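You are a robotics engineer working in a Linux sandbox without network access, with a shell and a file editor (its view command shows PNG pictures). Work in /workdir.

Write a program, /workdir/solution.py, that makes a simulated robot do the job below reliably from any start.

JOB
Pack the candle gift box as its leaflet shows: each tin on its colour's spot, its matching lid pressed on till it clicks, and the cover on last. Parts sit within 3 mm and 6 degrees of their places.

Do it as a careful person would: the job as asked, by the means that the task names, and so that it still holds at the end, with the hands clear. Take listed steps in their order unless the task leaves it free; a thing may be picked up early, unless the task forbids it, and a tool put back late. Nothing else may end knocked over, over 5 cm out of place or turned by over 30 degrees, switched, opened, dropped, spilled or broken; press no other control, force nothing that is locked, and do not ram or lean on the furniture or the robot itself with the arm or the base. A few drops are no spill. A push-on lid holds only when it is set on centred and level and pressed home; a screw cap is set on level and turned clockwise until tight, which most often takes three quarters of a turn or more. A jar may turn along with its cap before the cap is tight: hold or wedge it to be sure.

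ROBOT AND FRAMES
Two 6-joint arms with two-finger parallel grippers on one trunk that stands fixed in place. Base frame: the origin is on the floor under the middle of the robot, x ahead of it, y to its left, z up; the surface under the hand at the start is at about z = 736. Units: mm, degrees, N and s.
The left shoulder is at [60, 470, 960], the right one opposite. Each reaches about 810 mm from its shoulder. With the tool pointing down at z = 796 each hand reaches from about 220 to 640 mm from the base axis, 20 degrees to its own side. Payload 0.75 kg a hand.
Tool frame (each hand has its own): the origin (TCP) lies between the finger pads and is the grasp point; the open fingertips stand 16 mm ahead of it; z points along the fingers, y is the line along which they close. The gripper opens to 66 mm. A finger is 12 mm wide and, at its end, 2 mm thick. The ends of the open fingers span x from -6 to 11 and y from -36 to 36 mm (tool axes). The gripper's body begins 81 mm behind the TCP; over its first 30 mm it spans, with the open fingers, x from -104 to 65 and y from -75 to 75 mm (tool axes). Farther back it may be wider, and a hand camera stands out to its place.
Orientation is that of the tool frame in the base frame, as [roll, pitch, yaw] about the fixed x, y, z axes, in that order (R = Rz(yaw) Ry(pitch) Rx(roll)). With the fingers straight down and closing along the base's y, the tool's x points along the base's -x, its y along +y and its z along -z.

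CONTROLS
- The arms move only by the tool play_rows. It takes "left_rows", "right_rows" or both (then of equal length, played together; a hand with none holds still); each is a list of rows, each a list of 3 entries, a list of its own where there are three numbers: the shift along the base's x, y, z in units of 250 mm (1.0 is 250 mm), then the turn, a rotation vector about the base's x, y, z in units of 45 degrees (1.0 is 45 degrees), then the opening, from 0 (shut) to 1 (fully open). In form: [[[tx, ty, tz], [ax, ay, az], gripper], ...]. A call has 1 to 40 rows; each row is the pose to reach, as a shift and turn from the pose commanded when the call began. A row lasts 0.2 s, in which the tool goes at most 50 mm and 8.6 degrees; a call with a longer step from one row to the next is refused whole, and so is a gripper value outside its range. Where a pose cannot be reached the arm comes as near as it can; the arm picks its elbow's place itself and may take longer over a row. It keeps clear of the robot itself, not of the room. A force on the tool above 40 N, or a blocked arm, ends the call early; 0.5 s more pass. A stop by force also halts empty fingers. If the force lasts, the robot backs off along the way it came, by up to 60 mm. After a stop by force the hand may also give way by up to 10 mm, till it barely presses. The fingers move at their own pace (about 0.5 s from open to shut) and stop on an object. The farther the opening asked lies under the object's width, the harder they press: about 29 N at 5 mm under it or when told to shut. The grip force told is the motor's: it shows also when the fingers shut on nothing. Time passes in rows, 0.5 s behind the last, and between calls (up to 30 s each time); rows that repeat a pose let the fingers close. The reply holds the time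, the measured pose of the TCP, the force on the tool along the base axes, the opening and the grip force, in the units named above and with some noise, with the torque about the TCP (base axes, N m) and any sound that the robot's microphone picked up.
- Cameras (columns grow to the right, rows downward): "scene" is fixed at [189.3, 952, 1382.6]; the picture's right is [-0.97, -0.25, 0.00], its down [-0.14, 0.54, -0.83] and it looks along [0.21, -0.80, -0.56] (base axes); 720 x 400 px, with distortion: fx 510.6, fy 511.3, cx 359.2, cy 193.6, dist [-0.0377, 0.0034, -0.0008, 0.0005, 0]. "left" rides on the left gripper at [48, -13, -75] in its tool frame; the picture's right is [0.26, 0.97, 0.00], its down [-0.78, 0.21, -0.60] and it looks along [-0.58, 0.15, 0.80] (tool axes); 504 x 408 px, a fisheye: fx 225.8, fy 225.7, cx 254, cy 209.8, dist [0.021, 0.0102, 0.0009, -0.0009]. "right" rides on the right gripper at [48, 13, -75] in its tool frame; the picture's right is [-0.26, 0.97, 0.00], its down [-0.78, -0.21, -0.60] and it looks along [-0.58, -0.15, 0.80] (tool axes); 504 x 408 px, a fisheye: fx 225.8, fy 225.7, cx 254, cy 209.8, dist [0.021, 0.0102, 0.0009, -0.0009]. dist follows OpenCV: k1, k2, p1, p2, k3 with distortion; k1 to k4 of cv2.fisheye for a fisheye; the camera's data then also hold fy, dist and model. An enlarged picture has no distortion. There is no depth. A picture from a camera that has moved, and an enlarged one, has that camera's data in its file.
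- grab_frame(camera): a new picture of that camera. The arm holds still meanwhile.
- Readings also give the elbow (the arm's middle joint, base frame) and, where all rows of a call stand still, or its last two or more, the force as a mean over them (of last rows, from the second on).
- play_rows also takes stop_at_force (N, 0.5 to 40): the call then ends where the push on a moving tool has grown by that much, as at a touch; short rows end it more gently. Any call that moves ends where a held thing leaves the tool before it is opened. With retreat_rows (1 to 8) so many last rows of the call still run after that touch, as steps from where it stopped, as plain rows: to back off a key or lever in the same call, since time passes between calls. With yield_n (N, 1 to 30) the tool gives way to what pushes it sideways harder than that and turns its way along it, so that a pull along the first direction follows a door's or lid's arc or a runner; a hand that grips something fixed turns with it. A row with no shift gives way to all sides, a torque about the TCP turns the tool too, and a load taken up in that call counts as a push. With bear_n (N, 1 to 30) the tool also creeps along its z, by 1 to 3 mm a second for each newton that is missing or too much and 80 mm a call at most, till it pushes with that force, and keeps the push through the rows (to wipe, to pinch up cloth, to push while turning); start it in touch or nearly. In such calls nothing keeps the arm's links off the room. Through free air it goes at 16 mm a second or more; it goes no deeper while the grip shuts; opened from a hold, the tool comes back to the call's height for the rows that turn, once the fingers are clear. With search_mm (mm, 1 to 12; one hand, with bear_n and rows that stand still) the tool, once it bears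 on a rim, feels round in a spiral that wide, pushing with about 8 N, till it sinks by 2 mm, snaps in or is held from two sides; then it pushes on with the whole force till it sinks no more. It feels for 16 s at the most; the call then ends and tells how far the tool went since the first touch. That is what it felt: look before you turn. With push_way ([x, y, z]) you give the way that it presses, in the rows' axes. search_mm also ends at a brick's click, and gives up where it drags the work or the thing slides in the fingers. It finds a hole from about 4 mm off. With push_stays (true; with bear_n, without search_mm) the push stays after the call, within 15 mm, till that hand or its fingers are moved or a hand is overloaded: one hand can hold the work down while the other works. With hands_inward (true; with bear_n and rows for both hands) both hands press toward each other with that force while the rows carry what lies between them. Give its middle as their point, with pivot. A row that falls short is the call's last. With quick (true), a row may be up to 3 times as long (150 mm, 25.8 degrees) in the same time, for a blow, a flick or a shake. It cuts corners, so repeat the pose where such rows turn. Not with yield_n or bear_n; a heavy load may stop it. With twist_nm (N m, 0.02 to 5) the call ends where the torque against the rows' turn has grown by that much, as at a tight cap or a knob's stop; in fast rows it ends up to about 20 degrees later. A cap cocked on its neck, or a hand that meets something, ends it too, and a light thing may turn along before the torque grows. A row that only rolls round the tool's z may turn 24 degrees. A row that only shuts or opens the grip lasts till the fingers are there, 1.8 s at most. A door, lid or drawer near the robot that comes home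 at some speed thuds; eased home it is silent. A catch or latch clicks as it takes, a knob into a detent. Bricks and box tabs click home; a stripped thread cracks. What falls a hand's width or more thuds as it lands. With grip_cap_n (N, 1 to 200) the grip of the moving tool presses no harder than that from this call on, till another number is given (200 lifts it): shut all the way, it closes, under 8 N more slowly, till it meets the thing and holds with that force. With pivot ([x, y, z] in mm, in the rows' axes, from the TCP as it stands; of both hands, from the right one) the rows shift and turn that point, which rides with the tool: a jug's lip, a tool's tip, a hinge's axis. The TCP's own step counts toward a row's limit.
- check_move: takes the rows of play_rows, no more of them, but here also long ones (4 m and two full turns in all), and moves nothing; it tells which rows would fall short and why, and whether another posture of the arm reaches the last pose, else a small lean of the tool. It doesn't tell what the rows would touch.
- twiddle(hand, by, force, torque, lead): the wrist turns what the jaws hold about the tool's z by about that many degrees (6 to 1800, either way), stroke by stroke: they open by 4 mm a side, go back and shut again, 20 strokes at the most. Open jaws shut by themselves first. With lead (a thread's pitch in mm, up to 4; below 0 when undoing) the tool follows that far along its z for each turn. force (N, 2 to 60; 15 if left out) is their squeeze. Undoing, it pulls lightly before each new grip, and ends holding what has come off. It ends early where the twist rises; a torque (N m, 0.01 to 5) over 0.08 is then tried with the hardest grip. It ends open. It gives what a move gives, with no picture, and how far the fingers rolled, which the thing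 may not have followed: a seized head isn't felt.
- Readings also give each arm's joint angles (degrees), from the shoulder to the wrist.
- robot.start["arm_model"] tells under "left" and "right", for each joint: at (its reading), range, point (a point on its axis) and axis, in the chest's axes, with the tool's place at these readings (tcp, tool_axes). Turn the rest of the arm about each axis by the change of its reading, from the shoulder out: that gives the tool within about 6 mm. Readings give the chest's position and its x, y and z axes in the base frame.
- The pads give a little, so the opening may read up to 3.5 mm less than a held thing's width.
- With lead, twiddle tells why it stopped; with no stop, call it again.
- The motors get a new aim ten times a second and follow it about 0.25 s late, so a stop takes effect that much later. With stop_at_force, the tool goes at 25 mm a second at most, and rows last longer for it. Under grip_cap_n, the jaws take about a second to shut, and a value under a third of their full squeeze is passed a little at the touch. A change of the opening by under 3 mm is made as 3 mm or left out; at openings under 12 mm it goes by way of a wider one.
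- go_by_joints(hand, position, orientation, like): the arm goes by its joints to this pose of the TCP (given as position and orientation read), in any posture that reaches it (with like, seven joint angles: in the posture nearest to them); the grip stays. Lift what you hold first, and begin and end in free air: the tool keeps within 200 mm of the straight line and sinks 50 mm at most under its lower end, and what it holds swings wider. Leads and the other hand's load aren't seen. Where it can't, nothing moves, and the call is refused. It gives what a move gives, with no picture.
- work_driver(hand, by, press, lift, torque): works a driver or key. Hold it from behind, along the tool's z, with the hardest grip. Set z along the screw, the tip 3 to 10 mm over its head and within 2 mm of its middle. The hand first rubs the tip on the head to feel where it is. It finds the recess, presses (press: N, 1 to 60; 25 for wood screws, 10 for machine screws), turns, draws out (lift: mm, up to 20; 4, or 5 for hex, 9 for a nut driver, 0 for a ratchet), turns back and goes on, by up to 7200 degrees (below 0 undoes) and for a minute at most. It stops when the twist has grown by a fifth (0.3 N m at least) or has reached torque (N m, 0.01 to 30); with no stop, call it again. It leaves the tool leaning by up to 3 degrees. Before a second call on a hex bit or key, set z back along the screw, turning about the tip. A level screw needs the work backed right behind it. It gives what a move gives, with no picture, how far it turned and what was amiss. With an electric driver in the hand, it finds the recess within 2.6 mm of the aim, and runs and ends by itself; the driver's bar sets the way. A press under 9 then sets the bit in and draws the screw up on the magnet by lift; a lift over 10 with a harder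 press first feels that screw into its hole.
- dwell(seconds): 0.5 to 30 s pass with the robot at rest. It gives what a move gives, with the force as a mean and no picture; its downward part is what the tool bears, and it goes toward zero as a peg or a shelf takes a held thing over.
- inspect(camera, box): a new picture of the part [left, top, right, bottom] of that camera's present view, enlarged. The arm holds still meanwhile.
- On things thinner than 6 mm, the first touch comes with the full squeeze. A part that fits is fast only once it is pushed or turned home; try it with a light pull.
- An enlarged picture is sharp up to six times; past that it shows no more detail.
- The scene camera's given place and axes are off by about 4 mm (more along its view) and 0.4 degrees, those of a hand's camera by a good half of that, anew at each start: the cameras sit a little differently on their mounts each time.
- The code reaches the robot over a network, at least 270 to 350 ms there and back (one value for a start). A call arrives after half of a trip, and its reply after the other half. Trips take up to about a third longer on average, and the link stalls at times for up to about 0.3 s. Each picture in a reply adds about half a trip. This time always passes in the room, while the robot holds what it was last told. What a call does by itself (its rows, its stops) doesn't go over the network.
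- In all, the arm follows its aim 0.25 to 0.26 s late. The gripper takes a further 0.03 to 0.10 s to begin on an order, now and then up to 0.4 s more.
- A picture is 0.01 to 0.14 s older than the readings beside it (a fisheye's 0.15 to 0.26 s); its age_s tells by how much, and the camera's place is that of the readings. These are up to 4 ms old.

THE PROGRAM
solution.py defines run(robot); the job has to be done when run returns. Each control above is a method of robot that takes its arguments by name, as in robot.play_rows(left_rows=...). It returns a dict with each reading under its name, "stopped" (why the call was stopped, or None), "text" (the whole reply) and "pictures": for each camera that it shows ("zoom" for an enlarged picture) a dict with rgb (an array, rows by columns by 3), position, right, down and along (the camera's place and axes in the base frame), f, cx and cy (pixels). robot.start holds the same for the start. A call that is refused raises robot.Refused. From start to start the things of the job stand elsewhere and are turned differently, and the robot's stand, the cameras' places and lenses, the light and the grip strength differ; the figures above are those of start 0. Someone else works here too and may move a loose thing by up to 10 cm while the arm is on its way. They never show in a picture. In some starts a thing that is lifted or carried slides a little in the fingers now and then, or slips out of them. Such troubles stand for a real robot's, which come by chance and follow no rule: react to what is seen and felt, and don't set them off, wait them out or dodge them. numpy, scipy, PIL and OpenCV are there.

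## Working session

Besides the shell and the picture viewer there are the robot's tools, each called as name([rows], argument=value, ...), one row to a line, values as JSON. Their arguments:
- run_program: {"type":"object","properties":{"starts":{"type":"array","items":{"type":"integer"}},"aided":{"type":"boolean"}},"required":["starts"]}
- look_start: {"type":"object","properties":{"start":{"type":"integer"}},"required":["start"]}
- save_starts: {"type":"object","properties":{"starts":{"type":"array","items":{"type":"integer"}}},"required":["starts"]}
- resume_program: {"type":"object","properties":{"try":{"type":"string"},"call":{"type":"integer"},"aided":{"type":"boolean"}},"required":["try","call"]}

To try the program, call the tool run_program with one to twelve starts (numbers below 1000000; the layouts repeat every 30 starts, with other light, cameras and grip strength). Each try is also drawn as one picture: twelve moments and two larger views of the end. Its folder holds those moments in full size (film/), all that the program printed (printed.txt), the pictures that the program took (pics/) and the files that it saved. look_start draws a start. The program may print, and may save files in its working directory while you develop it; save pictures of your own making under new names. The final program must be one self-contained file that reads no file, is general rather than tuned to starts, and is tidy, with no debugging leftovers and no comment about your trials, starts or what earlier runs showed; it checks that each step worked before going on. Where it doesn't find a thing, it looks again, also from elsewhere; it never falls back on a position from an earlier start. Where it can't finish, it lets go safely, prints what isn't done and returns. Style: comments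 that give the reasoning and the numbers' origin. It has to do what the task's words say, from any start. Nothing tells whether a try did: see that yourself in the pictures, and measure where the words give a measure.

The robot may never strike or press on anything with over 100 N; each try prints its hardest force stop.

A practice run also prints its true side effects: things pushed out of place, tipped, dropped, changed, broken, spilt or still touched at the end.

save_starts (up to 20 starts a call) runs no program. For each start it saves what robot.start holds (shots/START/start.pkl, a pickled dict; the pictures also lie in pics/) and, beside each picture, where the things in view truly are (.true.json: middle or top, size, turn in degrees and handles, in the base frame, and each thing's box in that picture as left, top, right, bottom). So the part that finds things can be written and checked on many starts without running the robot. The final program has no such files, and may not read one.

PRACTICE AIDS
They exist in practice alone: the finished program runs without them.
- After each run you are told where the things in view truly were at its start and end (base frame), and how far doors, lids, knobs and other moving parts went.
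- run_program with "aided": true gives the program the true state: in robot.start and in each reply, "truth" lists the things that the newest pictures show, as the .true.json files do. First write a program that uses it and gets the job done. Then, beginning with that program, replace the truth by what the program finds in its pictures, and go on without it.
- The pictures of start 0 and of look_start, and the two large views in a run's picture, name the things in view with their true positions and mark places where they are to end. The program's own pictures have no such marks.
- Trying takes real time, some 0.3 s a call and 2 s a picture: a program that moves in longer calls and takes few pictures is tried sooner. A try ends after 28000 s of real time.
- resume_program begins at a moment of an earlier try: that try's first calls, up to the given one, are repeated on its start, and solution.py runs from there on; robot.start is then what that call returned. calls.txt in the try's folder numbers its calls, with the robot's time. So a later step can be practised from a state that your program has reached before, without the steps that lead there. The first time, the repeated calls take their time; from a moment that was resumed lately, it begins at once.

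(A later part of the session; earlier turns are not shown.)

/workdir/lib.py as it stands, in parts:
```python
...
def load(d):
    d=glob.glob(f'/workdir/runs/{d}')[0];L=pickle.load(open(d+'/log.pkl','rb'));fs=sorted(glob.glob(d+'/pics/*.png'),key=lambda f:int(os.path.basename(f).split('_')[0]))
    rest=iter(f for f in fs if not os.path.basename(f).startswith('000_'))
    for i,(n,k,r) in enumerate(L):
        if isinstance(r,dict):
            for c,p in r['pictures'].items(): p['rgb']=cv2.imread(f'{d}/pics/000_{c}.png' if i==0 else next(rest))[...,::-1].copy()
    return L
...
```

run_program(starts=[50,100,109,5314,27188,314159,60233,8641], aided=true)

```text
start 50: the program ran to its end; ended at 145 s after 61 calls; force stops 0; side effects: none; picture: runs/039_start50/film.png
truly, at the start (base frame, mm): teal gift box middle [680.0, -358.0, 758.0], turned -135.0 degrees; long divider middle [777.0, -84.0, 761.0], turned -136.0 degrees; short divider middle [752.0, -58.0, 761.0], turned -136.0 degrees; short divider middle [727.0, -32.0, 761.0], turned -136.0 degrees; purple candle tin middle [584.0, -606.0, 763.0], turned -173.0 degrees; pink candle tin middle [395.0, -554.0, 763.0], turned -153.0 degrees; yellow candle tin middle [535.0, -672.0, 763.0], turned -140.0 degrees; green candle tin middle [522.0, -549.0, 763.0], turned -122.0 degrees; blue candle tin middle [602.0, -509.0, 763.0], turned -111.0 degrees; orange candle tin middle [465.0, -611.0, 763.0], turned -88.0 degrees; long matchbox middle [640.0, -211.0, 763.0], turned -154.0 degrees; teal box cover middle [863.0, -181.0, 770.0], turned -125.0 degrees; purple tin lid middle [446.0, -381.0, 749.0], turned -140.0 degrees; pink tin lid middle [466.0, -495.0, 749.0], turned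 -138.0 degrees; yellow tin lid middle [332.0, -483.0, 749.0], turned -124.0 degrees; green tin lid middle [536.0, -270.0, 749.0], turned -135.0 degrees
truly, at the end (base frame, mm): teal gift box middle [680.0, -358.0, 758.0], turned -135.0 degrees; long divider middle [777.0, -84.0, 761.0], turned -136.0 degrees; short divider middle [752.0, -58.0, 761.0], turned -136.0 degrees; short divider middle [727.0, -32.0, 761.0], turned -136.0 degrees; purple candle tin middle [584.0, -606.0, 763.0], turned -173.0 degrees; pink candle tin middle [395.0, -554.0, 763.0], turned -153.0 degrees; yellow candle tin middle [535.0, -672.0, 763.0], turned -140.0 degrees; green candle tin middle [522.0, -549.0, 763.0], turned -122.0 degrees; blue candle tin middle [602.0, -509.0, 763.0], turned -111.0 degrees; orange candle tin middle [465.0, -611.0, 763.0], turned -88.0 degrees; long matchbox middle [640.0, -211.0, 763.0], turned -154.0 degrees; teal box cover middle [863.0, -181.0, 770.0], turned -125.0 degrees; purple tin lid middle [446.0, -381.0, 749.0], turned -140.0 degrees; pink tin lid middle [466.0, -495.0, 749.0], turned -138.0 degrees; yellow tin lid middle [332.0, -483.0, 749.0], turned -124.0 degrees; green tin lid middle [536.0, -270.0, 749.0], turned -135.0 degrees
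Setback: no arm can bring the long divider to its place
Setback: no arm can bring the long divider to its place
Setback: no arm can bring the long divider to its place
Setback: no arm can bring the long divider to its place
Setback: no arm can bring the long divider to its place
Setback: no arm can bring the long divider to its place
Setback: no arm can bring the long divider to its place
Setback: no arm can bring the long divider to its place
Setback: no arm can bring the long divider to its place
Setback: no arm can bring the long divider to its place
Setback: no arm can bring the long divider to its place
Setback: no arm can bring the long divider to its place
Not done: long divider, first short divider, second short divider, orange tin, blue tin, green tin, yellow tin, pink tin, purple tin, orange lid, blue lid, green lid, yellow lid, pink lid, purple lid, matchbox, cover
TRUE 13 [('pink tin', (365.7, 0)), ('yellow lid', (345.0, 0)), ('purple tin', (326.5, 0))] tilt 0
{'BLOCKED': 0, 'CENTRE': 0, 'FIND': 12, 'REFIT': 3, 'DRAW': 0}

start 100: the program ran to its end; ended at 52 s after 19 calls; force stops 0; side effects: none; picture: runs/039_start100/film.png
truly, at the start (base frame, mm): teal gift box middle [517.0, -217.0, 758.0], turned -130.0 degrees; long divider middle [613.0, 19.0, 761.0], turned -127.0 degrees; short divider middle [584.0, 40.0, 761.0], turned -127.0 degrees; short divider middle [555.0, 62.0, 761.0], turned -127.0 degrees; purple candle tin middle [430.0, -520.0, 762.0], turned -156.0 degrees; pink candle tin middle [232.0, -449.0, 762.0], turned -155.0 degrees; yellow candle tin middle [358.0, -569.0, 762.0], turned -145.0 degrees; green candle tin middle [348.0, -434.0, 762.0], turned -134.0 degrees; blue candle tin middle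 [432.0, -403.0, 762.0], turned -95.0 degrees; orange candle tin middle [295.0, -505.0, 762.0], turned -87.0 degrees; long matchbox middle [427.0, -81.0, 763.0], turned -143.0 degrees; teal box cover middle [704.0, -68.0, 770.0], turned -132.0 degrees; purple tin lid middle [288.0, -280.0, 749.0], turned -131.0 degrees; pink tin lid middle [291.0, -392.0, 749.0], turned -131.0 degrees; yellow tin lid middle [169.0, -397.0, 749.0], turned -129.0 degrees; green tin lid middle [367.0, -197.0, 749.0], turned -155.0 degrees
truly, at the end (base frame, mm): teal gift box middle [517.0, -217.0, 758.0], turned -130.0 degrees; long divider middle [613.0, 19.0, 761.0], turned -127.0 degrees; short divider middle [584.0, 40.0, 761.0], turned -127.0 degrees; short divider middle [555.0, 62.0, 761.0], turned -127.0 degrees; purple candle tin middle [430.0, -520.0, 762.0], turned -156.0 degrees; pink candle tin middle [232.0, -449.0, 762.0], turned -155.0 degrees; yellow candle tin middle [358.0, -569.0, 762.0], turned -145.0 degrees; green candle tin middle [348.0, -434.0, 762.0], turned -134.0 degrees; blue candle tin middle [432.0, -403.0, 762.0], turned -95.0 degrees; orange candle tin middle [295.0, -505.0, 762.0], turned -87.0 degrees; long matchbox middle [427.0, -81.0, 763.0], turned -143.0 degrees; teal box cover middle [704.0, -68.0, 770.0], turned -132.0 degrees; purple tin lid middle [288.0, -280.0, 749.0], turned -131.0 degrees; pink tin lid middle [291.0, -392.0, 749.0], turned -131.0 degrees; yellow tin lid middle [169.0, -397.0, 749.0], turned -129.0 degrees; green tin lid middle [367.0, -197.0, 749.0], turned -155.0 degrees
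The job was broken off: Trouble('the right arm cannot reach [ 308. -282.  926.]')
Setback while clearing the hands: the right arm cannot reach [ 308. -282.  926.]
Setback while clearing the hands: the right arm cannot reach [ 308. -282.  926.]
Setback while clearing the hands: the right arm cannot reach [ 308. -282.  926.]
Not done: long divider, first short divider, second short divider, orange tin, blue tin, green tin, yellow tin, pink tin, purple tin, orange lid, blue lid, green lid, yellow lid, pink lid, purple lid, matchbox, cover
TRUE 13 [('pink tin', (387.4, 0)), ('purple tin', (375.1, 0)), ('yellow lid', (364.5, 0))] tilt 0
{'BLOCKED': 0, 'CENTRE': 0, 'FIND': 0, 'REFIT': 1, 'DRAW': 0}

start 109: the program ran to its end; ended at 1155 s after 598 calls; force stops 0; side effects: none; picture: runs/039_start109/film.png
truly, at the start (base frame, mm): teal gift box middle [286.0, 844.0, 765.0], turned -45.0 degrees; long divider middle [54.0, 897.0, 768.0], turned -55.0 degrees; short divider middle [25.0, 877.0, 768.0], turned -55.0 degrees; short divider middle [-5.0, 857.0, 768.0], turned -55.0 degrees; purple candle tin middle [539.0, 697.0, 769.0], turned -89.0 degrees; pink candle tin middle [476.0, 515.0, 769.0], turned -68.0 degrees; yellow candle tin middle [604.0, 646.0, 769.0], turned -49.0 degrees; green candle tin middle [475.0, 634.0, 769.0], turned -34.0 degrees; blue candle tin middle [402.0, 709.0, 769.0], turned 2.0 degrees; orange candle tin middle [535.0, 575.0, 769.0], turned 0.0 degrees; long matchbox middle [199.0, 746.0, 770.0], turned -36.0 degrees; teal box cover middle [120.0, 1006.0, 777.0], turned -45.0 degrees; purple tin lid middle [288.0, 578.0, 756.0], turned -49.0 degrees; pink tin lid middle [420.0, 571.0, 756.0], turned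 -43.0 degrees; yellow tin lid middle [413.0, 440.0, 756.0], turned -49.0 degrees; green tin lid middle [251.0, 654.0, 756.0], turned -35.0 degrees
truly, at the end (base frame, mm): teal gift box middle [285.0, 843.0, 765.0], turned -45.0 degrees; teal box cover middle [286.0, 843.0, 792.0], turned -45.0 degrees; mould tube middle [512.0, 338.0, 784.0], turned -45.0 degrees; mould tube middle [567.0, 393.0, 784.0], turned -45.0 degrees; mould tube middle [621.0, 449.0, 784.0], turned -45.0 degrees; red tip plug middle [568.0, 282.0, 760.0], turned -45.0 degrees; red tip plug middle [623.0, 338.0, 760.0], turned -45.0 degrees; mould tube middle [676.0, 504.0, 784.0], turned -45.0 degrees
Setback: the purple lid is not where it was
The gift box is packed.
TRUE 15 [('matchbox', (1.7, 0)), ('purple tin', (1.5, 0)), ('pink tin', (1.5, 0))] tilt 0
{'BLOCKED': 0, 'CENTRE': 2, 'FIND': 3, 'REFIT': 0, 'DRAW': 0}

start 5314: the program ran to its end; ended at 1298 s after 680 calls; force stops 0; side effects: none; picture: runs/039_start5314/film.png
truly, at the start (base frame, mm): teal gift box middle [442.0, 198.0, 755.0], turned -102.0 degrees; long divider middle [331.0, 451.0, 757.0], turned -87.0 degrees; short divider middle [295.0, 449.0, 757.0], turned -87.0 degrees; short divider middle [259.0, 447.0, 757.0], turned -87.0 degrees; purple candle tin middle [567.0, -62.0, 759.0], turned -128.0 degrees; pink candle tin middle [402.0, -152.0, 759.0], turned -111.0 degrees; yellow candle tin middle [596.0, -144.0, 759.0], turned -88.0 degrees; green candle tin middle [483.0, -65.0, 759.0], turned -77.0 degrees; blue candle tin middle [504.0, 24.0, 759.0], turned -57.0 degrees; orange candle tin middle [517.0, -153.0, 759.0], turned -39.0 degrees; long matchbox middle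 [310.0, 264.0, 759.0], turned -100.0 degrees; teal box cover middle [478.0, 448.0, 767.0], turned -90.0 degrees; purple tin lid middle [301.0, 19.0, 745.0], turned -106.0 degrees; pink tin lid middle [396.0, -64.0, 745.0], turned -93.0 degrees; yellow tin lid middle [303.0, -145.0, 745.0], turned -81.0 degrees; green tin lid middle [291.0, 109.0, 745.0], turned -100.0 degrees
truly, at the end (base frame, mm): teal gift box middle [443.0, 199.0, 755.0], turned -102.0 degrees; teal box cover middle [443.0, 199.0, 782.0], turned -102.0 degrees; brass wing nut middle [299.0, -522.0, 749.0], turned -76.0 degrees; divider rack middle [293.0, 449.0, 745.0], turned -87.0 degrees; red tip plug middle [309.0, -384.0, 749.0], turned -88.0 degrees; red tip plug middle [387.0, -381.0, 749.0], turned -88.0 degrees; mould tube middle [306.0, -305.0, 773.0], turned -88.0 degrees; yellow candle middle [292.0, 660.0, 798.0], turned -88.0 degrees; mould stand middle [391.0, -589.0, 795.0], turned -88.0 degrees; mould tube middle [384.0, -302.0, 773.0], turned -88.0 degrees; red tip plug middle [465.0, -378.0, 749.0], turned -88.0 degrees; mould tube middle [462.0, -299.0, 773.0], turned -88.0 degrees; candle rack middle [246.0, 686.0, 748.0], turned -88.0 degrees; pouring plate middle [516.0, -585.0, 755.0], turned -88.0 degrees; plate rest middle [516.0, -585.0, 744.0], turned -88.0 degrees; red tip plug middle [543.0, -376.0, 749.0], turned -88.0 degrees
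The gift box is packed.
TRUE 15 [('blue tin', (1.3, 0)), ('short divider0', (1.2, 0)), ('pink tin', (1.1, 0))] tilt 0
{'BLOCKED': 0, 'CENTRE': 1, 'FIND': 4, 'REFIT': 3, 'DRAW': 0}

start 27188: the program ran to its end; ended at 1217 s after 626 calls; force stops 0; side effects: none; picture: runs/039_start27188/film.png
truly, at the start (base frame, mm): teal gift box middle [440.0, 207.0, 749.0], turned -84.0 degrees; long divider middle [351.0, 430.0, 752.0], turned -93.0 degrees; short divider middle [315.0, 432.0, 752.0], turned -93.0 degrees; short divider middle [279.0, 434.0, 752.0], turned -93.0 degrees; purple candle tin middle [591.0, -32.0, 754.0], turned -128.0 degrees; pink candle tin middle [412.0, -134.0, 754.0], turned -108.0 degrees; yellow candle tin middle [605.0, -129.0, 754.0], turned -96.0 degrees; green candle tin middle [488.0, -43.0, 754.0], turned -74.0 degrees; blue candle tin middle [482.0, 46.0, 754.0], turned -46.0 degrees; orange candle tin middle [496.0, -127.0, 754.0], turned -40.0 degrees; long matchbox middle [330.0, 220.0, 754.0], turned -81.0 degrees; teal box cover middle [460.0, 470.0, 761.0], turned -85.0 degrees; purple tin lid middle [315.0, 38.0, 740.0], turned -81.0 degrees; pink tin lid middle [399.0, -52.0, 740.0], turned -80.0 degrees; yellow tin lid middle [324.0, -132.0, 740.0], turned -91.0 degrees; green tin lid middle [322.0, 112.0, 740.0], turned -89.0 degrees
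truly, at the end (base frame, mm): teal gift box middle [439.0, 206.0, 749.0], turned -84.0 degrees; teal box cover middle [439.0, 205.0, 777.0], turned -83.0 degrees; divider rack middle [311.0, 432.0, 739.0], turned -93.0 degrees; brass wing nut middle [327.0, -510.0, 744.0], turned -73.0 degrees; red tip plug middle [331.0, -371.0, 744.0], turned -85.0 degrees; mould tube middle [324.0, -292.0, 768.0], turned -85.0 degrees; red tip plug middle [408.0, -364.0, 744.0], turned -85.0 degrees; mould stand middle [423.0, -572.0, 790.0], turned -85.0 degrees; mould tube middle [402.0, -286.0, 768.0], turned -85.0 degrees; green candle middle [124.0, 659.0, 793.0], turned -85.0 degrees; red tip plug middle [486.0, -358.0, 744.0], turned -85.0 degrees; candle rack middle [215.0, 695.0, 743.0], turned -85.0 degrees; toadstool stem middle [310.0, 731.0, 771.0], turned -85.0 degrees; mould tube middle [479.0, -279.0, 768.0], turned -85.0 degrees; pouring plate middle [548.0, -561.0, 749.0], turned -85.0 degrees; plate rest middle [548.0, -561.0, 739.0], turned -85.0 degrees
The gift box is packed.
TRUE 16 [('blue lid', (194.5, 0)), ('matchbox', (1.6, 0)), ('cover', (1.0, 0))] tilt 0
{'BLOCKED': 0, 'CENTRE': 0, 'FIND': 1, 'REFIT': 3, 'DRAW': 0}

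start 314159: the program ran to its end; ended at 1397 s after 730 calls; force stops 0; side effects: none; picture: runs/039_start314159/film.png
truly, at the start (base frame, mm): teal gift box middle [547.0, 129.0, 762.0], turned -108.0 degrees; long divider middle [485.0, 384.0, 765.0], turned -93.0 degrees; short divider middle [449.0, 386.0, 765.0], turned -93.0 degrees; short divider middle [413.0, 388.0, 765.0], turned -93.0 degrees; purple candle tin middle [630.0, -144.0, 766.0], turned -133.0 degrees; pink candle tin middle [438.0, -214.0, 766.0], turned -115.0 degrees; yellow candle tin middle [672.0, -233.0, 766.0], turned -104.0 degrees; green candle tin middle [524.0, -130.0, 766.0], turned -87.0 degrees; blue candle tin middle [594.0, -51.0, 766.0], turned -64.0 degrees; orange candle tin middle [527.0, -216.0, 766.0], turned -51.0 degrees; long matchbox middle [418.0, 196.0, 767.0], turned -108.0 degrees; teal box cover middle [591.0, 374.0, 774.0], turned -95.0 degrees; purple tin lid middle [378.0, -29.0, 753.0], turned -98.0 degrees; pink tin lid middle [441.0, -128.0, 753.0], turned -82.0 degrees; yellow tin lid middle [346.0, -199.0, 753.0], turned -91.0 degrees; green tin lid middle [383.0, 58.0, 753.0], turned -103.0 degrees
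truly, at the end (base frame, mm): teal gift box middle [548.0, 128.0, 762.0], turned -108.0 degrees; teal box cover middle [547.0, 127.0, 789.0], turned -108.0 degrees; red tip plug middle [319.0, -425.0, 757.0], turned -96.0 degrees; mould tube middle [327.0, -346.0, 781.0], turned -96.0 degrees; brass wing nut middle [289.0, -560.0, 756.0], turned -84.0 degrees; red tip plug middle [396.0, -433.0, 757.0], turned -96.0 degrees; mould tube middle [405.0, -354.0, 781.0], turned -96.0 degrees; divider rack middle [445.0, 387.0, 752.0], turned -93.0 degrees; red tip plug middle [474.0, -441.0, 757.0], turned -96.0 degrees; mould stand middle [371.0, -639.0, 802.0], turned -96.0 degrees; mould tube middle [482.0, -362.0, 781.0], turned -96.0 degrees; red tip plug middle [551.0, -449.0, 757.0], turned -96.0 degrees; mould tube middle [560.0, -371.0, 781.0], turned -96.0 degrees; pouring plate middle [496.0, -652.0, 762.0], turned -96.0 degrees; plate rest middle [496.0, -652.0, 752.0], turned -96.0 degrees; mould leaflet middle [673.0, -671.0, 878.0], turned -96.0 degrees
The gift box is packed.
TRUE 15 [('orange tin', (2.0, 0)), ('purple tin', (1.9, 0)), ('matchbox', (1.7, 0))] tilt 0
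{'BLOCKED': 0, 'CENTRE': 1, 'FIND': 1, 'REFIT': 1, 'DRAW': 0}

start 60233: the program ran to its end; ended at 1461 s after 752 calls; force stops 0; side effects: none; picture: runs/039_start60233/film.png
truly, at the start (base frame, mm): teal gift box middle [520.0, 174.0, 758.0], turned -90.0 degrees; long divider middle [443.0, 444.0, 760.0], turned -86.0 degrees; short divider middle [407.0, 442.0, 760.0], turned -86.0 degrees; short divider middle [371.0, 440.0, 760.0], turned -86.0 degrees; purple candle tin middle [633.0, -80.0, 762.0], turned -131.0 degrees; pink candle tin middle [463.0, -160.0, 762.0], turned -114.0 degrees; yellow candle tin middle [720.0, -135.0, 762.0], turned -106.0 degrees; green candle tin middle [542.0, -83.0, 762.0], turned -90.0 degrees; blue candle tin middle [550.0, 6.0, 762.0], turned -63.0 degrees; orange candle tin middle [575.0, -166.0, 762.0], turned -47.0 degrees; long matchbox middle [366.0, 225.0, 762.0], turned -71.0 degrees; teal box cover middle [573.0, 435.0, 770.0], turned -92.0 degrees; purple tin lid middle [369.0, 5.0, 748.0], turned -110.0 degrees; pink tin lid middle [466.0, -76.0, 748.0], turned -82.0 degrees; yellow tin lid middle [352.0, -145.0, 748.0], turned -93.0 degrees; green tin lid middle [382.0, 95.0, 748.0], turned -107.0 degrees
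truly, at the end (base frame, mm): teal gift box middle [520.0, 175.0, 758.0], turned -90.0 degrees; teal box cover middle [520.0, 175.0, 785.0], turned -89.0 degrees; brass wing nut middle [339.0, -525.0, 752.0], turned -79.0 degrees; red tip plug middle [357.0, -387.0, 753.0], turned -91.0 degrees; divider rack middle [405.0, 442.0, 748.0], turned -85.0 degrees; mould tube middle [359.0, -308.0, 776.0], turned -91.0 degrees; red tip plug middle [435.0, -389.0, 753.0], turned -91.0 degrees; yellow candle middle [399.0, 656.0, 801.0], turned -91.0 degrees; mould stand middle [427.0, -597.0, 798.0], turned -91.0 degrees; mould tube middle [437.0, -310.0, 776.0], turned -91.0 degrees; candle rack middle [355.0, 685.0, 751.0], turned -91.0 degrees; red tip plug middle [513.0, -390.0, 753.0], turned -91.0 degrees; mould tube middle [514.0, -311.0, 776.0], turned -91.0 degrees; pouring plate middle [552.0, -599.0, 758.0], turned -91.0 degrees; plate rest middle [552.0, -599.0, 747.0], turned -91.0 degrees; red tip plug middle [591.0, -392.0, 753.0], turned -91.0 degrees
Setback: the orange tin is not where it was
The gift box is packed.
TRUE 15 [('pink lid', (1.3, 0)), ('green lid', (1.2, 0)), ('matchbox', (1.0, 0))] tilt 0
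{'BLOCKED': 0, 'CENTRE': 1, 'FIND': 2, 'REFIT': 1, 'DRAW': 0}

start 8641: the program ran to its end; ended at 1540 s after 758 calls; force stops 0; side effects: none; picture: runs/039_start8641/film.png
truly, at the start (base frame, mm): teal gift box middle [594.0, 16.0, 763.0], turned -93.0 degrees; long divider middle [500.0, 274.0, 765.0], turned -98.0 degrees; short divider middle [465.0, 279.0, 765.0], turned -98.0 degrees; short divider middle [429.0, 284.0, 765.0], turned -98.0 degrees; purple candle tin middle [712.0, -238.0, 767.0], turned -146.0 degrees; pink candle tin middle [491.0, -311.0, 767.0], turned -116.0 degrees; yellow candle tin middle [711.0, -332.0, 767.0], turned -92.0 degrees; green candle tin middle [600.0, -231.0, 767.0], turned -81.0 degrees; blue candle tin middle [603.0, -149.0, 767.0], turned -63.0 degrees; orange candle tin middle [579.0, -323.0, 767.0], turned -51.0 degrees; long matchbox middle [478.0, 86.0, 767.0], turned -68.0 degrees; teal box cover middle [609.0, 271.0, 775.0], turned -92.0 degrees; purple tin lid middle [398.0, -125.0, 753.0], turned -100.0 degrees; pink tin lid middle [496.0, -218.0, 753.0], turned -90.0 degrees; yellow tin lid middle [399.0, -293.0, 753.0], turned -97.0 degrees; green tin lid middle [481.0, -36.0, 753.0], turned -101.0 degrees
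truly, at the end (base frame, mm): teal gift box middle [592.0, 17.0, 763.0], turned -72.0 degrees; teal box cover middle [592.0, 16.0, 790.0], turned -72.0 degrees; mould tube middle [382.0, -456.0, 781.0], turned -93.0 degrees; red tip plug middle [378.0, -535.0, 757.0], turned -93.0 degrees; candle rack middle [408.0, 537.0, 756.0], turned -93.0 degrees; mould tube middle [460.0, -460.0, 781.0], turned -93.0 degrees; red tip plug middle [456.0, -539.0, 757.0], turned -93.0 degrees; brass wing nut middle [356.0, -672.0, 757.0], turned -81.0 degrees; mould tube middle [538.0, -464.0, 781.0], turned -93.0 degrees; red tip plug middle [534.0, -543.0, 757.0], turned -93.0 degrees; divider rack middle [463.0, 280.0, 753.0], turned -98.0 degrees; mould tube middle [616.0, -468.0, 781.0], turned -93.0 degrees; mould stand middle [442.0, -746.0, 803.0], turned -93.0 degrees; red tip plug middle [612.0, -547.0, 757.0], turned -93.0 degrees; pouring plate middle [567.0, -753.0, 763.0], turned -93.0 degrees
Setback: the green tin is not where it was
The gift box is packed.
TRUE 15 [('green tin', (1.4, 0)), ('green lid', (1.4, 0)), ('blue tin', (1.2, 0))] tilt 0
{'BLOCKED': 0, 'CENTRE': 0, 'FIND': 8, 'REFIT': 3, 'DRAW': 3}
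```

```bash
cd /workdir; cat devtail.py | head -80; cat pre.py; python pre.py 039; cat runs/039_start100/calls.txt | cut -c1-220; tail -5 runs/039_start100/notes.txt
```

```text
import re,pickle,time,traceback
np.set_printoptions(suppress=True,precision=2,linewidth=200,legacy="1.25")
LOG=[];DEV={'t':0,'truth':{},'n':0,'save':True,'out':[]}
def note(*a):
    DEV['out'].append(f"[{len(LOG)-1} {DEV['t']:.0f}s] "+' '.join(f'{x:.2f}' if isinstance(x,float) else re.sub(r'(\.\d\d)\d+',r'\1',re.sub(r' +',' ',str(x))) for x in a))
    if not DEV['save']: print(DEV['out'][-1])
def tw(t): return np.r_[t[:3],degrees(t[3:])]
def tname(n): return {'teal gift box':'box','teal box cover':'cover','long matchbox':'matchbox'}.get(n) or n.replace('candle ','').replace('tin lid','lid')
class Logged:
    def __init__(s,robot):
        s.r=robot;s.start=robot.start;s.Refused=robot.Refused;LOG.append(('start',{},robot.start));s.see(robot.start)
    def see(s,r):
        DEV['t']=r.get('t',DEV['t'])
        for t in r.get('truth') or []: DEV['truth'][tname(t['name'])]=t
    def __getattr__(s,n):
        def f(**k):
            try: r=getattr(s.r,n)(**k)
            except s.Refused as e:
                LOG.append((n,k,str(e)));note('REFUSED',e);raise
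            LOG.append((n,k,r));s.see(r)
            if n not in('grab_frame','inspect','check_move'):
                x=[l for l in r['text'].split('\n') if not l.startswith(('t:','left_','right_','chest','left joints','right joints','stops so far','stopped'))]
                if x: note('TEXT',x)
            return r
        return f
def overlay(pic,W,sc=2):
    im=cv2.resize(pic.rgb.astype(np.uint8),None,fx=sc,fy=sc,interpolation=cv2.INTER_CUBIC)
    if hasattr(W,'last'):
        e,off,s,miss,found=W.last
        for p,f in zip(e['pixels']+e['across']*(off-miss)[:,:1],found): cv2.circle(im,tuple(((p+.5)*sc-.5).round().astype(int)),1,(0,255,0) if f else(255,0,0),-1)
    return im
_digest=Scene.digest
def digest(S,pic,search=True):
    arm=pic.arm;t0=time.time();L=arm.tool.pose;_digest(S,pic,search);tr=DEV['truth'];DEV['S']=S
    im=overlay(pic,S.world);DEV.setdefault('ov',{})[len(LOG)-1]=cv2.imencode('.jpg',im[...,::-1])[1]
    er={b.name:apply(b.pose,b.middle*(0,0,1))[:2]-tr[b.name]['centre'][:2] for b in S.things if b.known and b.name in tr and S.seen(b)}
    x=''
    if er and 'box' in tr:
        E=np.array(list(er.values()));x=f"err {np.median(E,0).round(1)} spread {norm(E-np.median(E,0),axis=1).max():.1f} dz {S.table.local[2,3]-tr['box']['foot_top_z'][0]:.1f}"
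    note('  look',arm.hand,f'{time.time()-t0:.1f}s jump',tw(twist_to(L,arm.tool.pose)).round(1),x,'missed',[(b.name,S.report[b][0],round(S.report[b][1],2).item()) for b in S.things if S.missed(b)],*(['unknown',u] if (u:=[b.name for b in S.things if not b.known]) else []))
    return pic
Scene.digest=digest
def verdict():
    """worst true offsets of the parts in the box frame, each from the last picture that showed it with the box"""
    rel={}
    for n,k,r in LOG:
        tr=isinstance(r,dict) and r.get('pictures') and r.get('truth') or []
        b=[t for t in tr if t['name']=='teal gift box']
        if not b: continue
        b=b[0];B=flat(*b['centre'][:2],b['foot_top_z'][0],b['yaw'])
        for t in tr:
            n=tname(t['name']);p=apply(inv(B),t['centre']);c=n.split()[0]
            w=(*SPOTS[c],24 if 'tin' in n else 40) if c in SPOTS and n.split()[-1] in('tin','lid') else {'matchbox':(91,0,24),'cover':(0,0,44),'long divider':(-13.5,0,17)}.get(n)
            if n=='short divider' and norm(p[:2])<70: n+=str(int(p[0]>-13));w=(CROSSINGS[p[0]<-13 and 1 or 0],0,17)
            if w and n!=DEV.get('skip'): rel[n]=(round(norm(p-w),1),t['tilt'])
    if rel: print('TRUE',len(rel),sorted(rel.items(),key=lambda x:-x[1][0])[:3],'tilt',max(v[1] for v in rel.values()))
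    o='\n'.join(DEV['out']);print({k:o.count('] '+k) for k in('BLOCKED','CENTRE','FIND','REFIT','DRAW')})
_run=run
def run(robot):
    try: _run(Logged(robot))
    except Exception: note(traceback.format_exc());print(traceback.format_exc()[-200:])
    finally:
        try: verdict()
        except Exception: print(traceback.format_exc()[-200:])
        if DEV['save']:
            open('notes.txt','w').write('\n'.join(DEV['out'])+'\n');pickle.dump(DEV.get('ov'),open('ov.pkl','wb'))
            for n,k,r in LOG:
                if isinstance(r,dict):
                    for p in r.get('pictures',{}).values(): p['rgb']=None
            pickle.dump(LOG,open('log.pkl','wb'))
"""montage of the last look at the contents; prints its call number"""
import sys,glob,os,re,cv2,numpy as np
T=[]
for d in sorted(glob.glob(f'runs/{sys.argv[1]}_*')):
    C=[l.split() for l in open(d+'/calls.txt') if l[0].isdigit()];P=[(int(c[0]),c[3][0]) for c in C if c[3] in('grab_frame','inspect')]
    fs=sorted((f for f in glob.glob(d+'/pics/*.png') if not os.path.basename(f).startswith('000_')),key=lambda f:int(os.path.basename(f).split('_')[0]))
    assert len(fs)==len(P),(len(fs),len(P));k=list(re.finditer('ig{5,}',''.join(p[1] for p in P)))[-1].end()-3
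    print(os.path.basename(d),P[k][0],end='; ');im=cv2.imread(fs[k])[60:320,70:430];cv2.putText(im,d.split('start')[1],(4,20),0,.7,(0,0,255),2);T.append(im)
T+=[T[0]*0]*(-len(T)%4);cv2.imwrite('tmp/v.png',np.vstack([np.hstack(T[i:i+4]) for i in range(0,len(T),4)]))
1 4.8 s play_rows
2 7.4 s play_rows
3 9.6 s play_rows
4 9.9 s grab_frame
5 13.3 s play_rows
6 13.6 s grab_frame
7 18.4 s play_rows
8 18.7 s grab_frame
9 22.6 s play_rows
10 22.9 s grab_frame
11 28.5 s play_rows
12 34.0 s play_rows
13 34.4 s grab_frame
14 42.9 s play_rows
15 43.2 s grab_frame
16 48.0 s play_rows
17 48.3 s grab_frame
18 51.1 s play_rows
19 51.4 s grab_frame
 ~~~~~~^^^^^^^^^^^^^^^^^^^^^^^^^^^^^^^^
 File "solution.py", line 987, in go
 raise Trouble(f"the {self.hand} arm cannot reach {T[:3, 3].round()}")
<run_path>.Trouble: the right arm cannot reach [ 308. -282. 926.]
Traceback (most recent call last):
  File "/workdir/pre.py", line 7, in <module>
    assert len(fs)==len(P),(len(fs),len(P));k=list(re.finditer('ig{5,}',''.join(p[1] for p in P)))[-1].end()-3
                                              ~~~~~~~~~~~~~~~~~~~~~~~~~~~~~~~~~~~~~~~~~~~~~~~~~~~~^^^^
IndexError: list index out of range
```

```bash
cd /workdir && sed -i 's/    assert len(fs)==len(P)/    if len(P)<100: continue\n    assert len(fs)==len(P)/' pre.py && python pre.py 039; python - <<'E'
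import pickle,numpy as np
L=pickle.load(open('runs/039_start27188/log.pkl','rb'))
print()
print([(i,[round(v) for v in t['centre']]) for i,(n,k,r) in enumerate(L) if isinstance(r,dict) and r.get('pictures') for t in r.get('truth') or [] if t['name']=='blue tin lid'])
L=pickle.load(open('runs/039_start100/log.pkl','rb'))
print(L[0][2]['chest axes'],L[0][2]['chest position'])
for i,(n,k,r) in enumerate(L):
    if n!='grab_frame': print(i,r['right_position'],r['right_joint angles'],r['right_ft_force'],r['left_position'],r['chest axes'][2],r['chest position'])
E
grep -v '^ ' runs/039_start100/notes.txt | cut -c1-330 | head -30
```

```text
039_start109 569; 039_start27188 596; 039_start314159 702; 039_start5314 650; 039_start60233 723; 039_start8641 723; 
[(65, [395, 26, 740])]
[[1.0, 0.0004, 0.0079], [0.0001, 0.9985, -0.0545], [-0.0079, 0.0545, 0.9985]] [-7.2, 48.7, 958.6]
0 [187.0, -467.9, 913.2] [0.3, -51.4, 0.0, 157.7, -0.1, 63.2, 0.2] [-0.7, 0.0, -0.2] [187.6, 472.2, 913.8] [-0.0079, 0.0545, 0.9985] [-7.2, 48.7, 958.6]
1 [187.3, -470.1, 913.1] [0.3, -51.4, 0.0, 157.7, -0.1, 63.2, 0.2] [0.0, -0.1, 0.4] [296.7, 466.9, 935.0] [-0.0086, 0.0577, 0.9983] [-7.3, 49.3, 958.5]
2 [308.9, -479.0, 926.9] [-2.6, -21.3, 0.0, 138.6, 0.9, 52.3, -2.9] [-1.9, -1.0, -1.6] [296.6, 467.2, 935.0] [-0.0087, 0.0579, 0.9983] [-7.4, 49.8, 958.5]
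3 [309.0, -479.0, 926.9] [-2.6, -21.3, 0.0, 138.6, 0.9, 52.3, -2.9] [-2.0, -1.1, -0.3] [295.5, 468.7, 1016.0] [-0.0088, 0.0582, 0.9983] [-7.6, 50.1, 958.5]
5 [311.4, -480.1, 1004.3] [-2.6, -26.3, 0.0, 126.7, 0.4, 69.3, -2.6] [-1.4, -0.2, -1.2] [295.5, 468.7, 1016.0] [-0.009, 0.059, 0.9982] [-7.8, 50.7, 958.3]
7 [311.4, -480.1, 1004.3] [-2.6, -26.3, 0.0, 126.7, 0.4, 69.3, -2.6] [-2.6, 0.3, -0.8] [254.0, 605.0, 1018.6] [-0.0091, 0.0593, 0.9982] [-7.9, 51.0, 958.3]
9 [277.2, -335.8, 1007.4] [30.5, -24.8, 0.0, 125.0, 1.7, 70.7, -4.4] [-2.4, -1.1, -1.8] [254.0, 605.0, 1018.6] [-0.0091, 0.0594, 0.9982] [-8.0, 51.1, 958.2]
11 [277.2, -335.8, 1007.4] [30.5, -24.8, 0.0, 125.0, 1.7, 70.7, -4.4] [-2.5, -1.5, -1.4] [298.0, 471.1, 937.7] [-0.0092, 0.0594, 0.9982] [-8.0, 51.1, 958.2]
12 [171.8, -445.8, 1007.7] [87.3, -55.2, 0.0, 148.3, -34.8, 104.2, 116.6] [8.1, 8.0, 0.5] [298.0, 471.1, 937.7] [-0.0092, 0.0594, 0.9982] [-8.0, 51.1, 958.2]
14 [485.1, 18.7, 868.3] [58.2, 51.8, 0.0, 53.2, -38.9, 55.3, 72.3] [-3.8, -5.0, 0.0] [298.0, 471.1, 937.6] [-0.0092, 0.0594, 0.9982] [-8.0, 51.1, 958.2]
16 [290.7, -271.3, 870.4] [48.0, -10.6, 0.0, 155.6, -115.1, 12.4, 132.0] [1.5, 2.5, -0.9] [298.0, 471.1, 937.6] [-0.0092, 0.0594, 0.9982] [-8.0, 51.1, 958.2]
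18 [323.2, -271.2, 916.5] [37.7, -16.5, 0.0, 153.0, -170.6, 6.0, 171.2] [-0.1, 1.0, -2.3] [298.0, 471.1, 937.6] [-0.0092, 0.0594, 0.9982] [-8.0, 51.1, 958.2]
[0 0s]  look left 2.3s jump [0. 0. 0. 0. 0. 0.]  missed [] unknown ['box', 'cover', 'leaflet', 'rack', 'matchbox', 'orange lid', 'blue lid', 'green lid', 'yellow lid', 'pink lid', 'purple lid', 'orange tin', 'blue tin', 'green tin', 'yellow tin', 'pink tin', 'purple tin']
[0 0s] FOUND [('pink lid', (51, 1.0)), ('orange tin', (48, 0.75)), ('green tin', (45, 0.75)), ('pink tin', (51, 0.82)), ('purple tin', (40, 0.75))]
[0 0s]  look right 1.5s jump [-20.3 6.5 3.4 -0.3 -0.7 0.3] err [-16.6 -47.9] spread 1.4 dz -24.3 missed [] unknown ['box', 'cover', 'leaflet', 'rack', 'matchbox', 'orange lid', 'blue lid', 'green lid', 'yellow lid', 'purple lid', 'blue tin', 'yellow tin']
[4 10s]  look left 1.4s jump [ 0. -0. 0. -0. -0. -0.]  missed [] unknown ['box', 'cover', 'leaflet', 'rack', 'matchbox', 'orange lid', 'blue lid', 'green lid', 'yellow lid', 'purple lid', 'blue tin', 'yellow tin']
[6 13s] FOUND [('leaflet', (234, 0.75)), ('matchbox', (36, 0.66))]
[6 13s] FOUND [('blue lid', (42, 1.0)), ('green lid', (40, 1.0)), ('purple lid', (42, 1.0)), ('blue tin', (40, 0.55)), ('yellow tin', (37, 0.70))]
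[6 13s]  look right 2.4s jump [-1.8 1.3 1.8 -0.1 -0.9 0.5] err [-18.3 -50.2] spread 1.4 dz -20.8 missed [] unknown ['box', 'cover', 'rack', 'orange lid', 'yellow lid']
[8 18s]  look left 0.8s jump [ 0. 0. 0. -0. 0. 0.]  missed [] unknown ['box', 'cover', 'rack', 'orange lid', 'yellow lid']
[10 23s] FOUND [('box', (336, 0.80)), ('cover', (124, 0.93)), ('rack', (81, 0.87))]
[10 23s] FOUND [('orange lid', (31, 1.0))]
[10 23s]  look right 3.0s jump [ 4.5 13.6 -7.6 -0.2 1.4 -1.2] err [-12.3 -50.6] spread 10.7 dz -20.1 missed [] unknown ['yellow lid']
[12 34s] TEXT ["right hand out of reach, approached as far as the arm can: row 16 (row 16: the arm would meet the robot's body; short by 5.0 mm and 2.0 degrees)"]
[13 34s] REFIT 2 [('box', (204, 0.0), (216, 0.88))]
[13 34s]  look right 1.8s jump [-22.8 4.9 -2.9 -4.1 4.5 1.2] err [-10.4 -51.2] spread 7.4 dz -24.9 missed [] unknown ['yellow lid']
[15 43s]  look right 0.4s jump [ 10.2 -3.7 -10. 0.7 0.3 -0. ] err [ -5.3 -52.5] spread 3.0 dz -26.4 missed [] unknown ['yellow lid']
[17 48s]  look right 0.6s jump [-6.4 0.5 -2. -0.3 0.5 0.2] err [ -7.7 -50.9] spread 4.9 dz -28.4 missed [] unknown ['yellow lid']
[18 51s] TEXT ['right hand out of reach, approached as far as the arm can: row 5 (row 5: joint 4, 6 at its end (1 is at the shoulder); short by 7.0 mm and 2.0 degrees)']
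[19 51s]  look right 0.3s jump [ 0.2 -1.2 0.2 0. 0.1 -0.2] err [ -6.7 -51.7] spread 3.9 dz -28.6 missed [] unknown ['yellow lid']
[19 51s] Traceback (most recent call last):
<run_path>.Trouble: the right arm cannot reach [ 308. -282. 926.]
```

View /workdir/tmp/v.png

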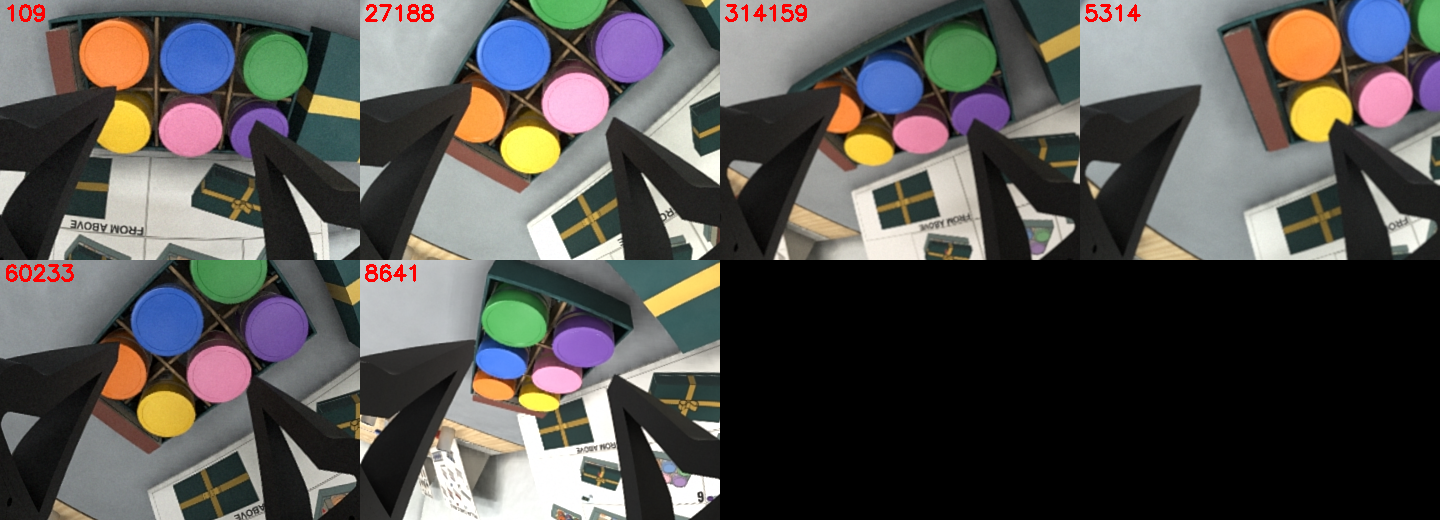

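save_starts(starts=[3020,3050,3080,3110,3140,3170,3200,3230,3260,3290,3010,3040,3070,3100,3130,3160,3190,3220,3250,3280])

```text
shots/3020: start.pkl, pics/000_scene.true.json, pics/000_right.true.json, pics/000_left.true.json
shots/3050: start.pkl, pics/000_scene.true.json, pics/000_right.true.json, pics/000_left.true.json
shots/3080: start.pkl, pics/000_scene.true.json, pics/000_right.true.json, pics/000_left.true.json
shots/3110: start.pkl, pics/000_scene.true.json, pics/000_right.true.json, pics/000_left.true.json
shots/3140: start.pkl, pics/000_scene.true.json, pics/000_right.true.json, pics/000_left.true.json
shots/3170: start.pkl, pics/000_scene.true.json, pics/000_right.true.json, pics/000_left.true.json
shots/3200: start.pkl, pics/000_scene.true.json, pics/000_right.true.json, pics/000_left.true.json
shots/3230: start.pkl, pics/000_scene.true.json, pics/000_right.true.json, pics/000_left.true.json
shots/3260: start.pkl, pics/000_scene.true.json, pics/000_right.true.json, pics/000_left.true.json
shots/3290: start.pkl, pics/000_scene.true.json, pics/000_right.true.json, pics/000_left.true.json
shots/3010: start.pkl, pics/000_scene.true.json, pics/000_right.true.json, pics/000_left.true.json
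shots/3040: start.pkl, pics/000_scene.true.json, pics/000_right.true.json, pics/000_left.true.json
shots/3070: start.pkl, pics/000_scene.true.json, pics/000_right.true.json, pics/000_left.true.json
shots/3100: start.pkl, pics/000_scene.true.json, pics/000_right.true.json, pics/000_left.true.json
shots/3130: start.pkl, pics/000_scene.true.json, pics/000_right.true.json, pics/000_left.true.json
shots/3160: start.pkl, pics/000_scene.true.json, pics/000_right.true.json, pics/000_left.true.json
shots/3190: start.pkl, pics/000_scene.true.json, pics/000_right.true.json, pics/000_left.true.json
shots/3220: start.pkl, pics/000_scene.true.json, pics/000_right.true.json, pics/000_left.true.json
shots/3250: start.pkl, pics/000_scene.true.json, pics/000_right.true.json, pics/000_left.true.json
shots/3280: start.pkl, pics/000_scene.true.json, pics/000_right.true.json, pics/000_left.true.json
```

save_starts(starts=[600,601,602,603,604,605,606,607,608,609,610,611,612,613,614,615,616,617,618,619])

```text
shots/600: start.pkl, pics/000_scene.true.json, pics/000_right.true.json, pics/000_left.true.json
shots/601: start.pkl, pics/000_scene.true.json, pics/000_right.true.json, pics/000_left.true.json
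shots/602: start.pkl, pics/000_scene.true.json, pics/000_right.true.json, pics/000_left.true.json
shots/603: start.pkl, pics/000_scene.true.json, pics/000_right.true.json, pics/000_left.true.json
shots/604: start.pkl, pics/000_scene.true.json, pics/000_right.true.json, pics/000_left.true.json
shots/605: start.pkl, pics/000_scene.true.json, pics/000_right.true.json, pics/000_left.true.json
shots/606: start.pkl, pics/000_scene.true.json, pics/000_right.true.json, pics/000_left.true.json
shots/607: start.pkl, pics/000_scene.true.json, pics/000_right.true.json, pics/000_left.true.json
shots/608: start.pkl, pics/000_scene.true.json, pics/000_right.true.json, pics/000_left.true.json
shots/609: start.pkl, pics/000_scene.true.json, pics/000_right.true.json, pics/000_left.true.json
shots/610: start.pkl, pics/000_scene.true.json, pics/000_right.true.json, pics/000_left.true.json
shots/611: start.pkl, pics/000_scene.true.json, pics/000_right.true.json, pics/000_left.true.json
shots/612: start.pkl, pics/000_scene.true.json, pics/000_right.true.json, pics/000_left.true.json
shots/613: start.pkl, pics/000_scene.true.json, pics/000_right.true.json, pics/000_left.true.json
shots/614: start.pkl, pics/000_scene.true.json, pics/000_right.true.json, pics/000_left.true.json
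shots/615: start.pkl, pics/000_scene.true.json, pics/000_right.true.json, pics/000_left.true.json
shots/616: start.pkl, pics/000_scene.true.json, pics/000_right.true.json, pics/000_left.true.json
shots/617: start.pkl, pics/000_scene.true.json, pics/000_right.true.json, pics/000_left.true.json
shots/618: start.pkl, pics/000_scene.true.json, pics/000_right.true.json, pics/000_left.true.json
shots/619: start.pkl, pics/000_scene.true.json, pics/000_right.true.json, pics/000_left.true.json
```

save_starts(starts=[620,621,622,623,624,625,626,627,628,629,630,631,632,633,634,635,636,637,638,639])

```text
shots/620: start.pkl, pics/000_scene.true.json, pics/000_right.true.json, pics/000_left.true.json
shots/621: start.pkl, pics/000_scene.true.json, pics/000_right.true.json, pics/000_left.true.json
shots/622: start.pkl, pics/000_scene.true.json, pics/000_right.true.json, pics/000_left.true.json
shots/623: start.pkl, pics/000_scene.true.json, pics/000_right.true.json, pics/000_left.true.json
shots/624: start.pkl, pics/000_scene.true.json, pics/000_right.true.json, pics/000_left.true.json
shots/625: start.pkl, pics/000_scene.true.json, pics/000_right.true.json, pics/000_left.true.json
shots/626: start.pkl, pics/000_scene.true.json, pics/000_right.true.json, pics/000_left.true.json
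shots/627: start.pkl, pics/000_scene.true.json, pics/000_right.true.json, pics/000_left.true.json
shots/628: start.pkl, pics/000_scene.true.json, pics/000_right.true.json, pics/000_left.true.json
shots/629: start.pkl, pics/000_scene.true.json, pics/000_right.true.json, pics/000_left.true.json
shots/630: start.pkl, pics/000_scene.true.json, pics/000_right.true.json, pics/000_left.true.json
shots/631: start.pkl, pics/000_scene.true.json, pics/000_right.true.json, pics/000_left.true.json
shots/632: start.pkl, pics/000_scene.true.json, pics/000_right.true.json, pics/000_left.true.json
shots/633: start.pkl, pics/000_scene.true.json, pics/000_right.true.json, pics/000_left.true.json
shots/634: start.pkl, pics/000_scene.true.json, pics/000_right.true.json, pics/000_left.true.json
shots/635: start.pkl, pics/000_scene.true.json, pics/000_right.true.json, pics/000_left.true.json
shots/636: start.pkl, pics/000_scene.true.json, pics/000_right.true.json, pics/000_left.true.json
shots/637: start.pkl, pics/000_scene.true.json, pics/000_right.true.json, pics/000_left.true.json
shots/638: start.pkl, pics/000_scene.true.json, pics/000_right.true.json, pics/000_left.true.json
shots/639: start.pkl, pics/000_scene.true.json, pics/000_right.true.json, pics/000_left.true.json
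```

save_starts(starts=[640,641,642,643,644,645,646,647,648,649,650,651,652,653,654,655,656,657,658,659])

```text
shots/640: start.pkl, pics/000_scene.true.json, pics/000_right.true.json, pics/000_left.true.json
shots/641: start.pkl, pics/000_scene.true.json, pics/000_right.true.json, pics/000_left.true.json
shots/642: start.pkl, pics/000_scene.true.json, pics/000_right.true.json, pics/000_left.true.json
shots/643: start.pkl, pics/000_scene.true.json, pics/000_right.true.json, pics/000_left.true.json
shots/644: start.pkl, pics/000_scene.true.json, pics/000_right.true.json, pics/000_left.true.json
shots/645: start.pkl, pics/000_scene.true.json, pics/000_right.true.json, pics/000_left.true.json
shots/646: start.pkl, pics/000_scene.true.json, pics/000_right.true.json, pics/000_left.true.json
shots/647: start.pkl, pics/000_scene.true.json, pics/000_right.true.json, pics/000_left.true.json
shots/648: start.pkl, pics/000_scene.true.json, pics/000_right.true.json, pics/000_left.true.json
shots/649: start.pkl, pics/000_scene.true.json, pics/000_right.true.json, pics/000_left.true.json
shots/650: start.pkl, pics/000_scene.true.json, pics/000_right.true.json, pics/000_left.true.json
shots/651: start.pkl, pics/000_scene.true.json, pics/000_right.true.json, pics/000_left.true.json
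shots/652: start.pkl, pics/000_scene.true.json, pics/000_right.true.json, pics/000_left.true.json
shots/653: start.pkl, pics/000_scene.true.json, pics/000_right.true.json, pics/000_left.true.json
shots/654: start.pkl, pics/000_scene.true.json, pics/000_right.true.json, pics/000_left.true.json
shots/655: start.pkl, pics/000_scene.true.json, pics/000_right.true.json, pics/000_left.true.json
shots/656: start.pkl, pics/000_scene.true.json, pics/000_right.true.json, pics/000_left.true.json
shots/657: start.pkl, pics/000_scene.true.json, pics/000_right.true.json, pics/000_left.true.json
shots/658: start.pkl, pics/000_scene.true.json, pics/000_right.true.json, pics/000_left.true.json
shots/659: start.pkl, pics/000_scene.true.json, pics/000_right.true.json, pics/000_left.true.json
```

save_starts(starts=[660,661,662,663,664,665,666,667,668,669,670,671,672,673,674,675,676,677,678,679])

```text
shots/660: start.pkl, pics/000_scene.true.json, pics/000_right.true.json, pics/000_left.true.json
shots/661: start.pkl, pics/000_scene.true.json, pics/000_right.true.json, pics/000_left.true.json
shots/662: start.pkl, pics/000_scene.true.json, pics/000_right.true.json, pics/000_left.true.json
shots/663: start.pkl, pics/000_scene.true.json, pics/000_right.true.json, pics/000_left.true.json
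shots/664: start.pkl, pics/000_scene.true.json, pics/000_right.true.json, pics/000_left.true.json
shots/665: start.pkl, pics/000_scene.true.json, pics/000_right.true.json, pics/000_left.true.json
shots/666: start.pkl, pics/000_scene.true.json, pics/000_right.true.json, pics/000_left.true.json
shots/667: start.pkl, pics/000_scene.true.json, pics/000_right.true.json, pics/000_left.true.json
shots/668: start.pkl, pics/000_scene.true.json, pics/000_right.true.json, pics/000_left.true.json
shots/669: start.pkl, pics/000_scene.true.json, pics/000_right.true.json, pics/000_left.true.json
shots/670: start.pkl, pics/000_scene.true.json, pics/000_right.true.json, pics/000_left.true.json
shots/671: start.pkl, pics/000_scene.true.json, pics/000_right.true.json, pics/000_left.true.json
shots/672: start.pkl, pics/000_scene.true.json, pics/000_right.true.json, pics/000_left.true.json
shots/673: start.pkl, pics/000_scene.true.json, pics/000_right.true.json, pics/000_left.true.json
shots/674: start.pkl, pics/000_scene.true.json, pics/000_right.true.json, pics/000_left.true.json
shots/675: start.pkl, pics/000_scene.true.json, pics/000_right.true.json, pics/000_left.true.json
shots/676: start.pkl, pics/000_scene.true.json, pics/000_right.true.json, pics/000_left.true.json
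shots/677: start.pkl, pics/000_scene.true.json, pics/000_right.true.json, pics/000_left.true.json
shots/678: start.pkl, pics/000_scene.true.json, pics/000_right.true.json, pics/000_left.true.json
shots/679: start.pkl, pics/000_scene.true.json, pics/000_right.true.json, pics/000_left.true.json
```

save_starts(starts=[680,681,682,683,684,685,686,687,688,689,690,691,692,693,694,695,696,697,698,699])

```text
shots/680: start.pkl, pics/000_scene.true.json, pics/000_right.true.json, pics/000_left.true.json
shots/681: start.pkl, pics/000_scene.true.json, pics/000_right.true.json, pics/000_left.true.json
shots/682: start.pkl, pics/000_scene.true.json, pics/000_right.true.json, pics/000_left.true.json
shots/683: start.pkl, pics/000_scene.true.json, pics/000_right.true.json, pics/000_left.true.json
shots/684: start.pkl, pics/000_scene.true.json, pics/000_right.true.json, pics/000_left.true.json
shots/685: start.pkl, pics/000_scene.true.json, pics/000_right.true.json, pics/000_left.true.json
shots/686: start.pkl, pics/000_scene.true.json, pics/000_right.true.json, pics/000_left.true.json
shots/687: start.pkl, pics/000_scene.true.json, pics/000_right.true.json, pics/000_left.true.json
shots/688: start.pkl, pics/000_scene.true.json, pics/000_right.true.json, pics/000_left.true.json
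shots/689: start.pkl, pics/000_scene.true.json, pics/000_right.true.json, pics/000_left.true.json
shots/690: start.pkl, pics/000_scene.true.json, pics/000_right.true.json, pics/000_left.true.json
shots/691: start.pkl, pics/000_scene.true.json, pics/000_right.true.json, pics/000_left.true.json
shots/692: start.pkl, pics/000_scene.true.json, pics/000_right.true.json, pics/000_left.true.json
shots/693: start.pkl, pics/000_scene.true.json, pics/000_right.true.json, pics/000_left.true.json
shots/694: start.pkl, pics/000_scene.true.json, pics/000_right.true.json, pics/000_left.true.json
shots/695: start.pkl, pics/000_scene.true.json, pics/000_right.true.json, pics/000_left.true.json
shots/696: start.pkl, pics/000_scene.true.json, pics/000_right.true.json, pics/000_left.true.json
shots/697: start.pkl, pics/000_scene.true.json, pics/000_right.true.json, pics/000_left.true.json
shots/698: start.pkl, pics/000_scene.true.json, pics/000_right.true.json, pics/000_left.true.json
shots/699: start.pkl, pics/000_scene.true.json, pics/000_right.true.json, pics/000_left.true.json
```

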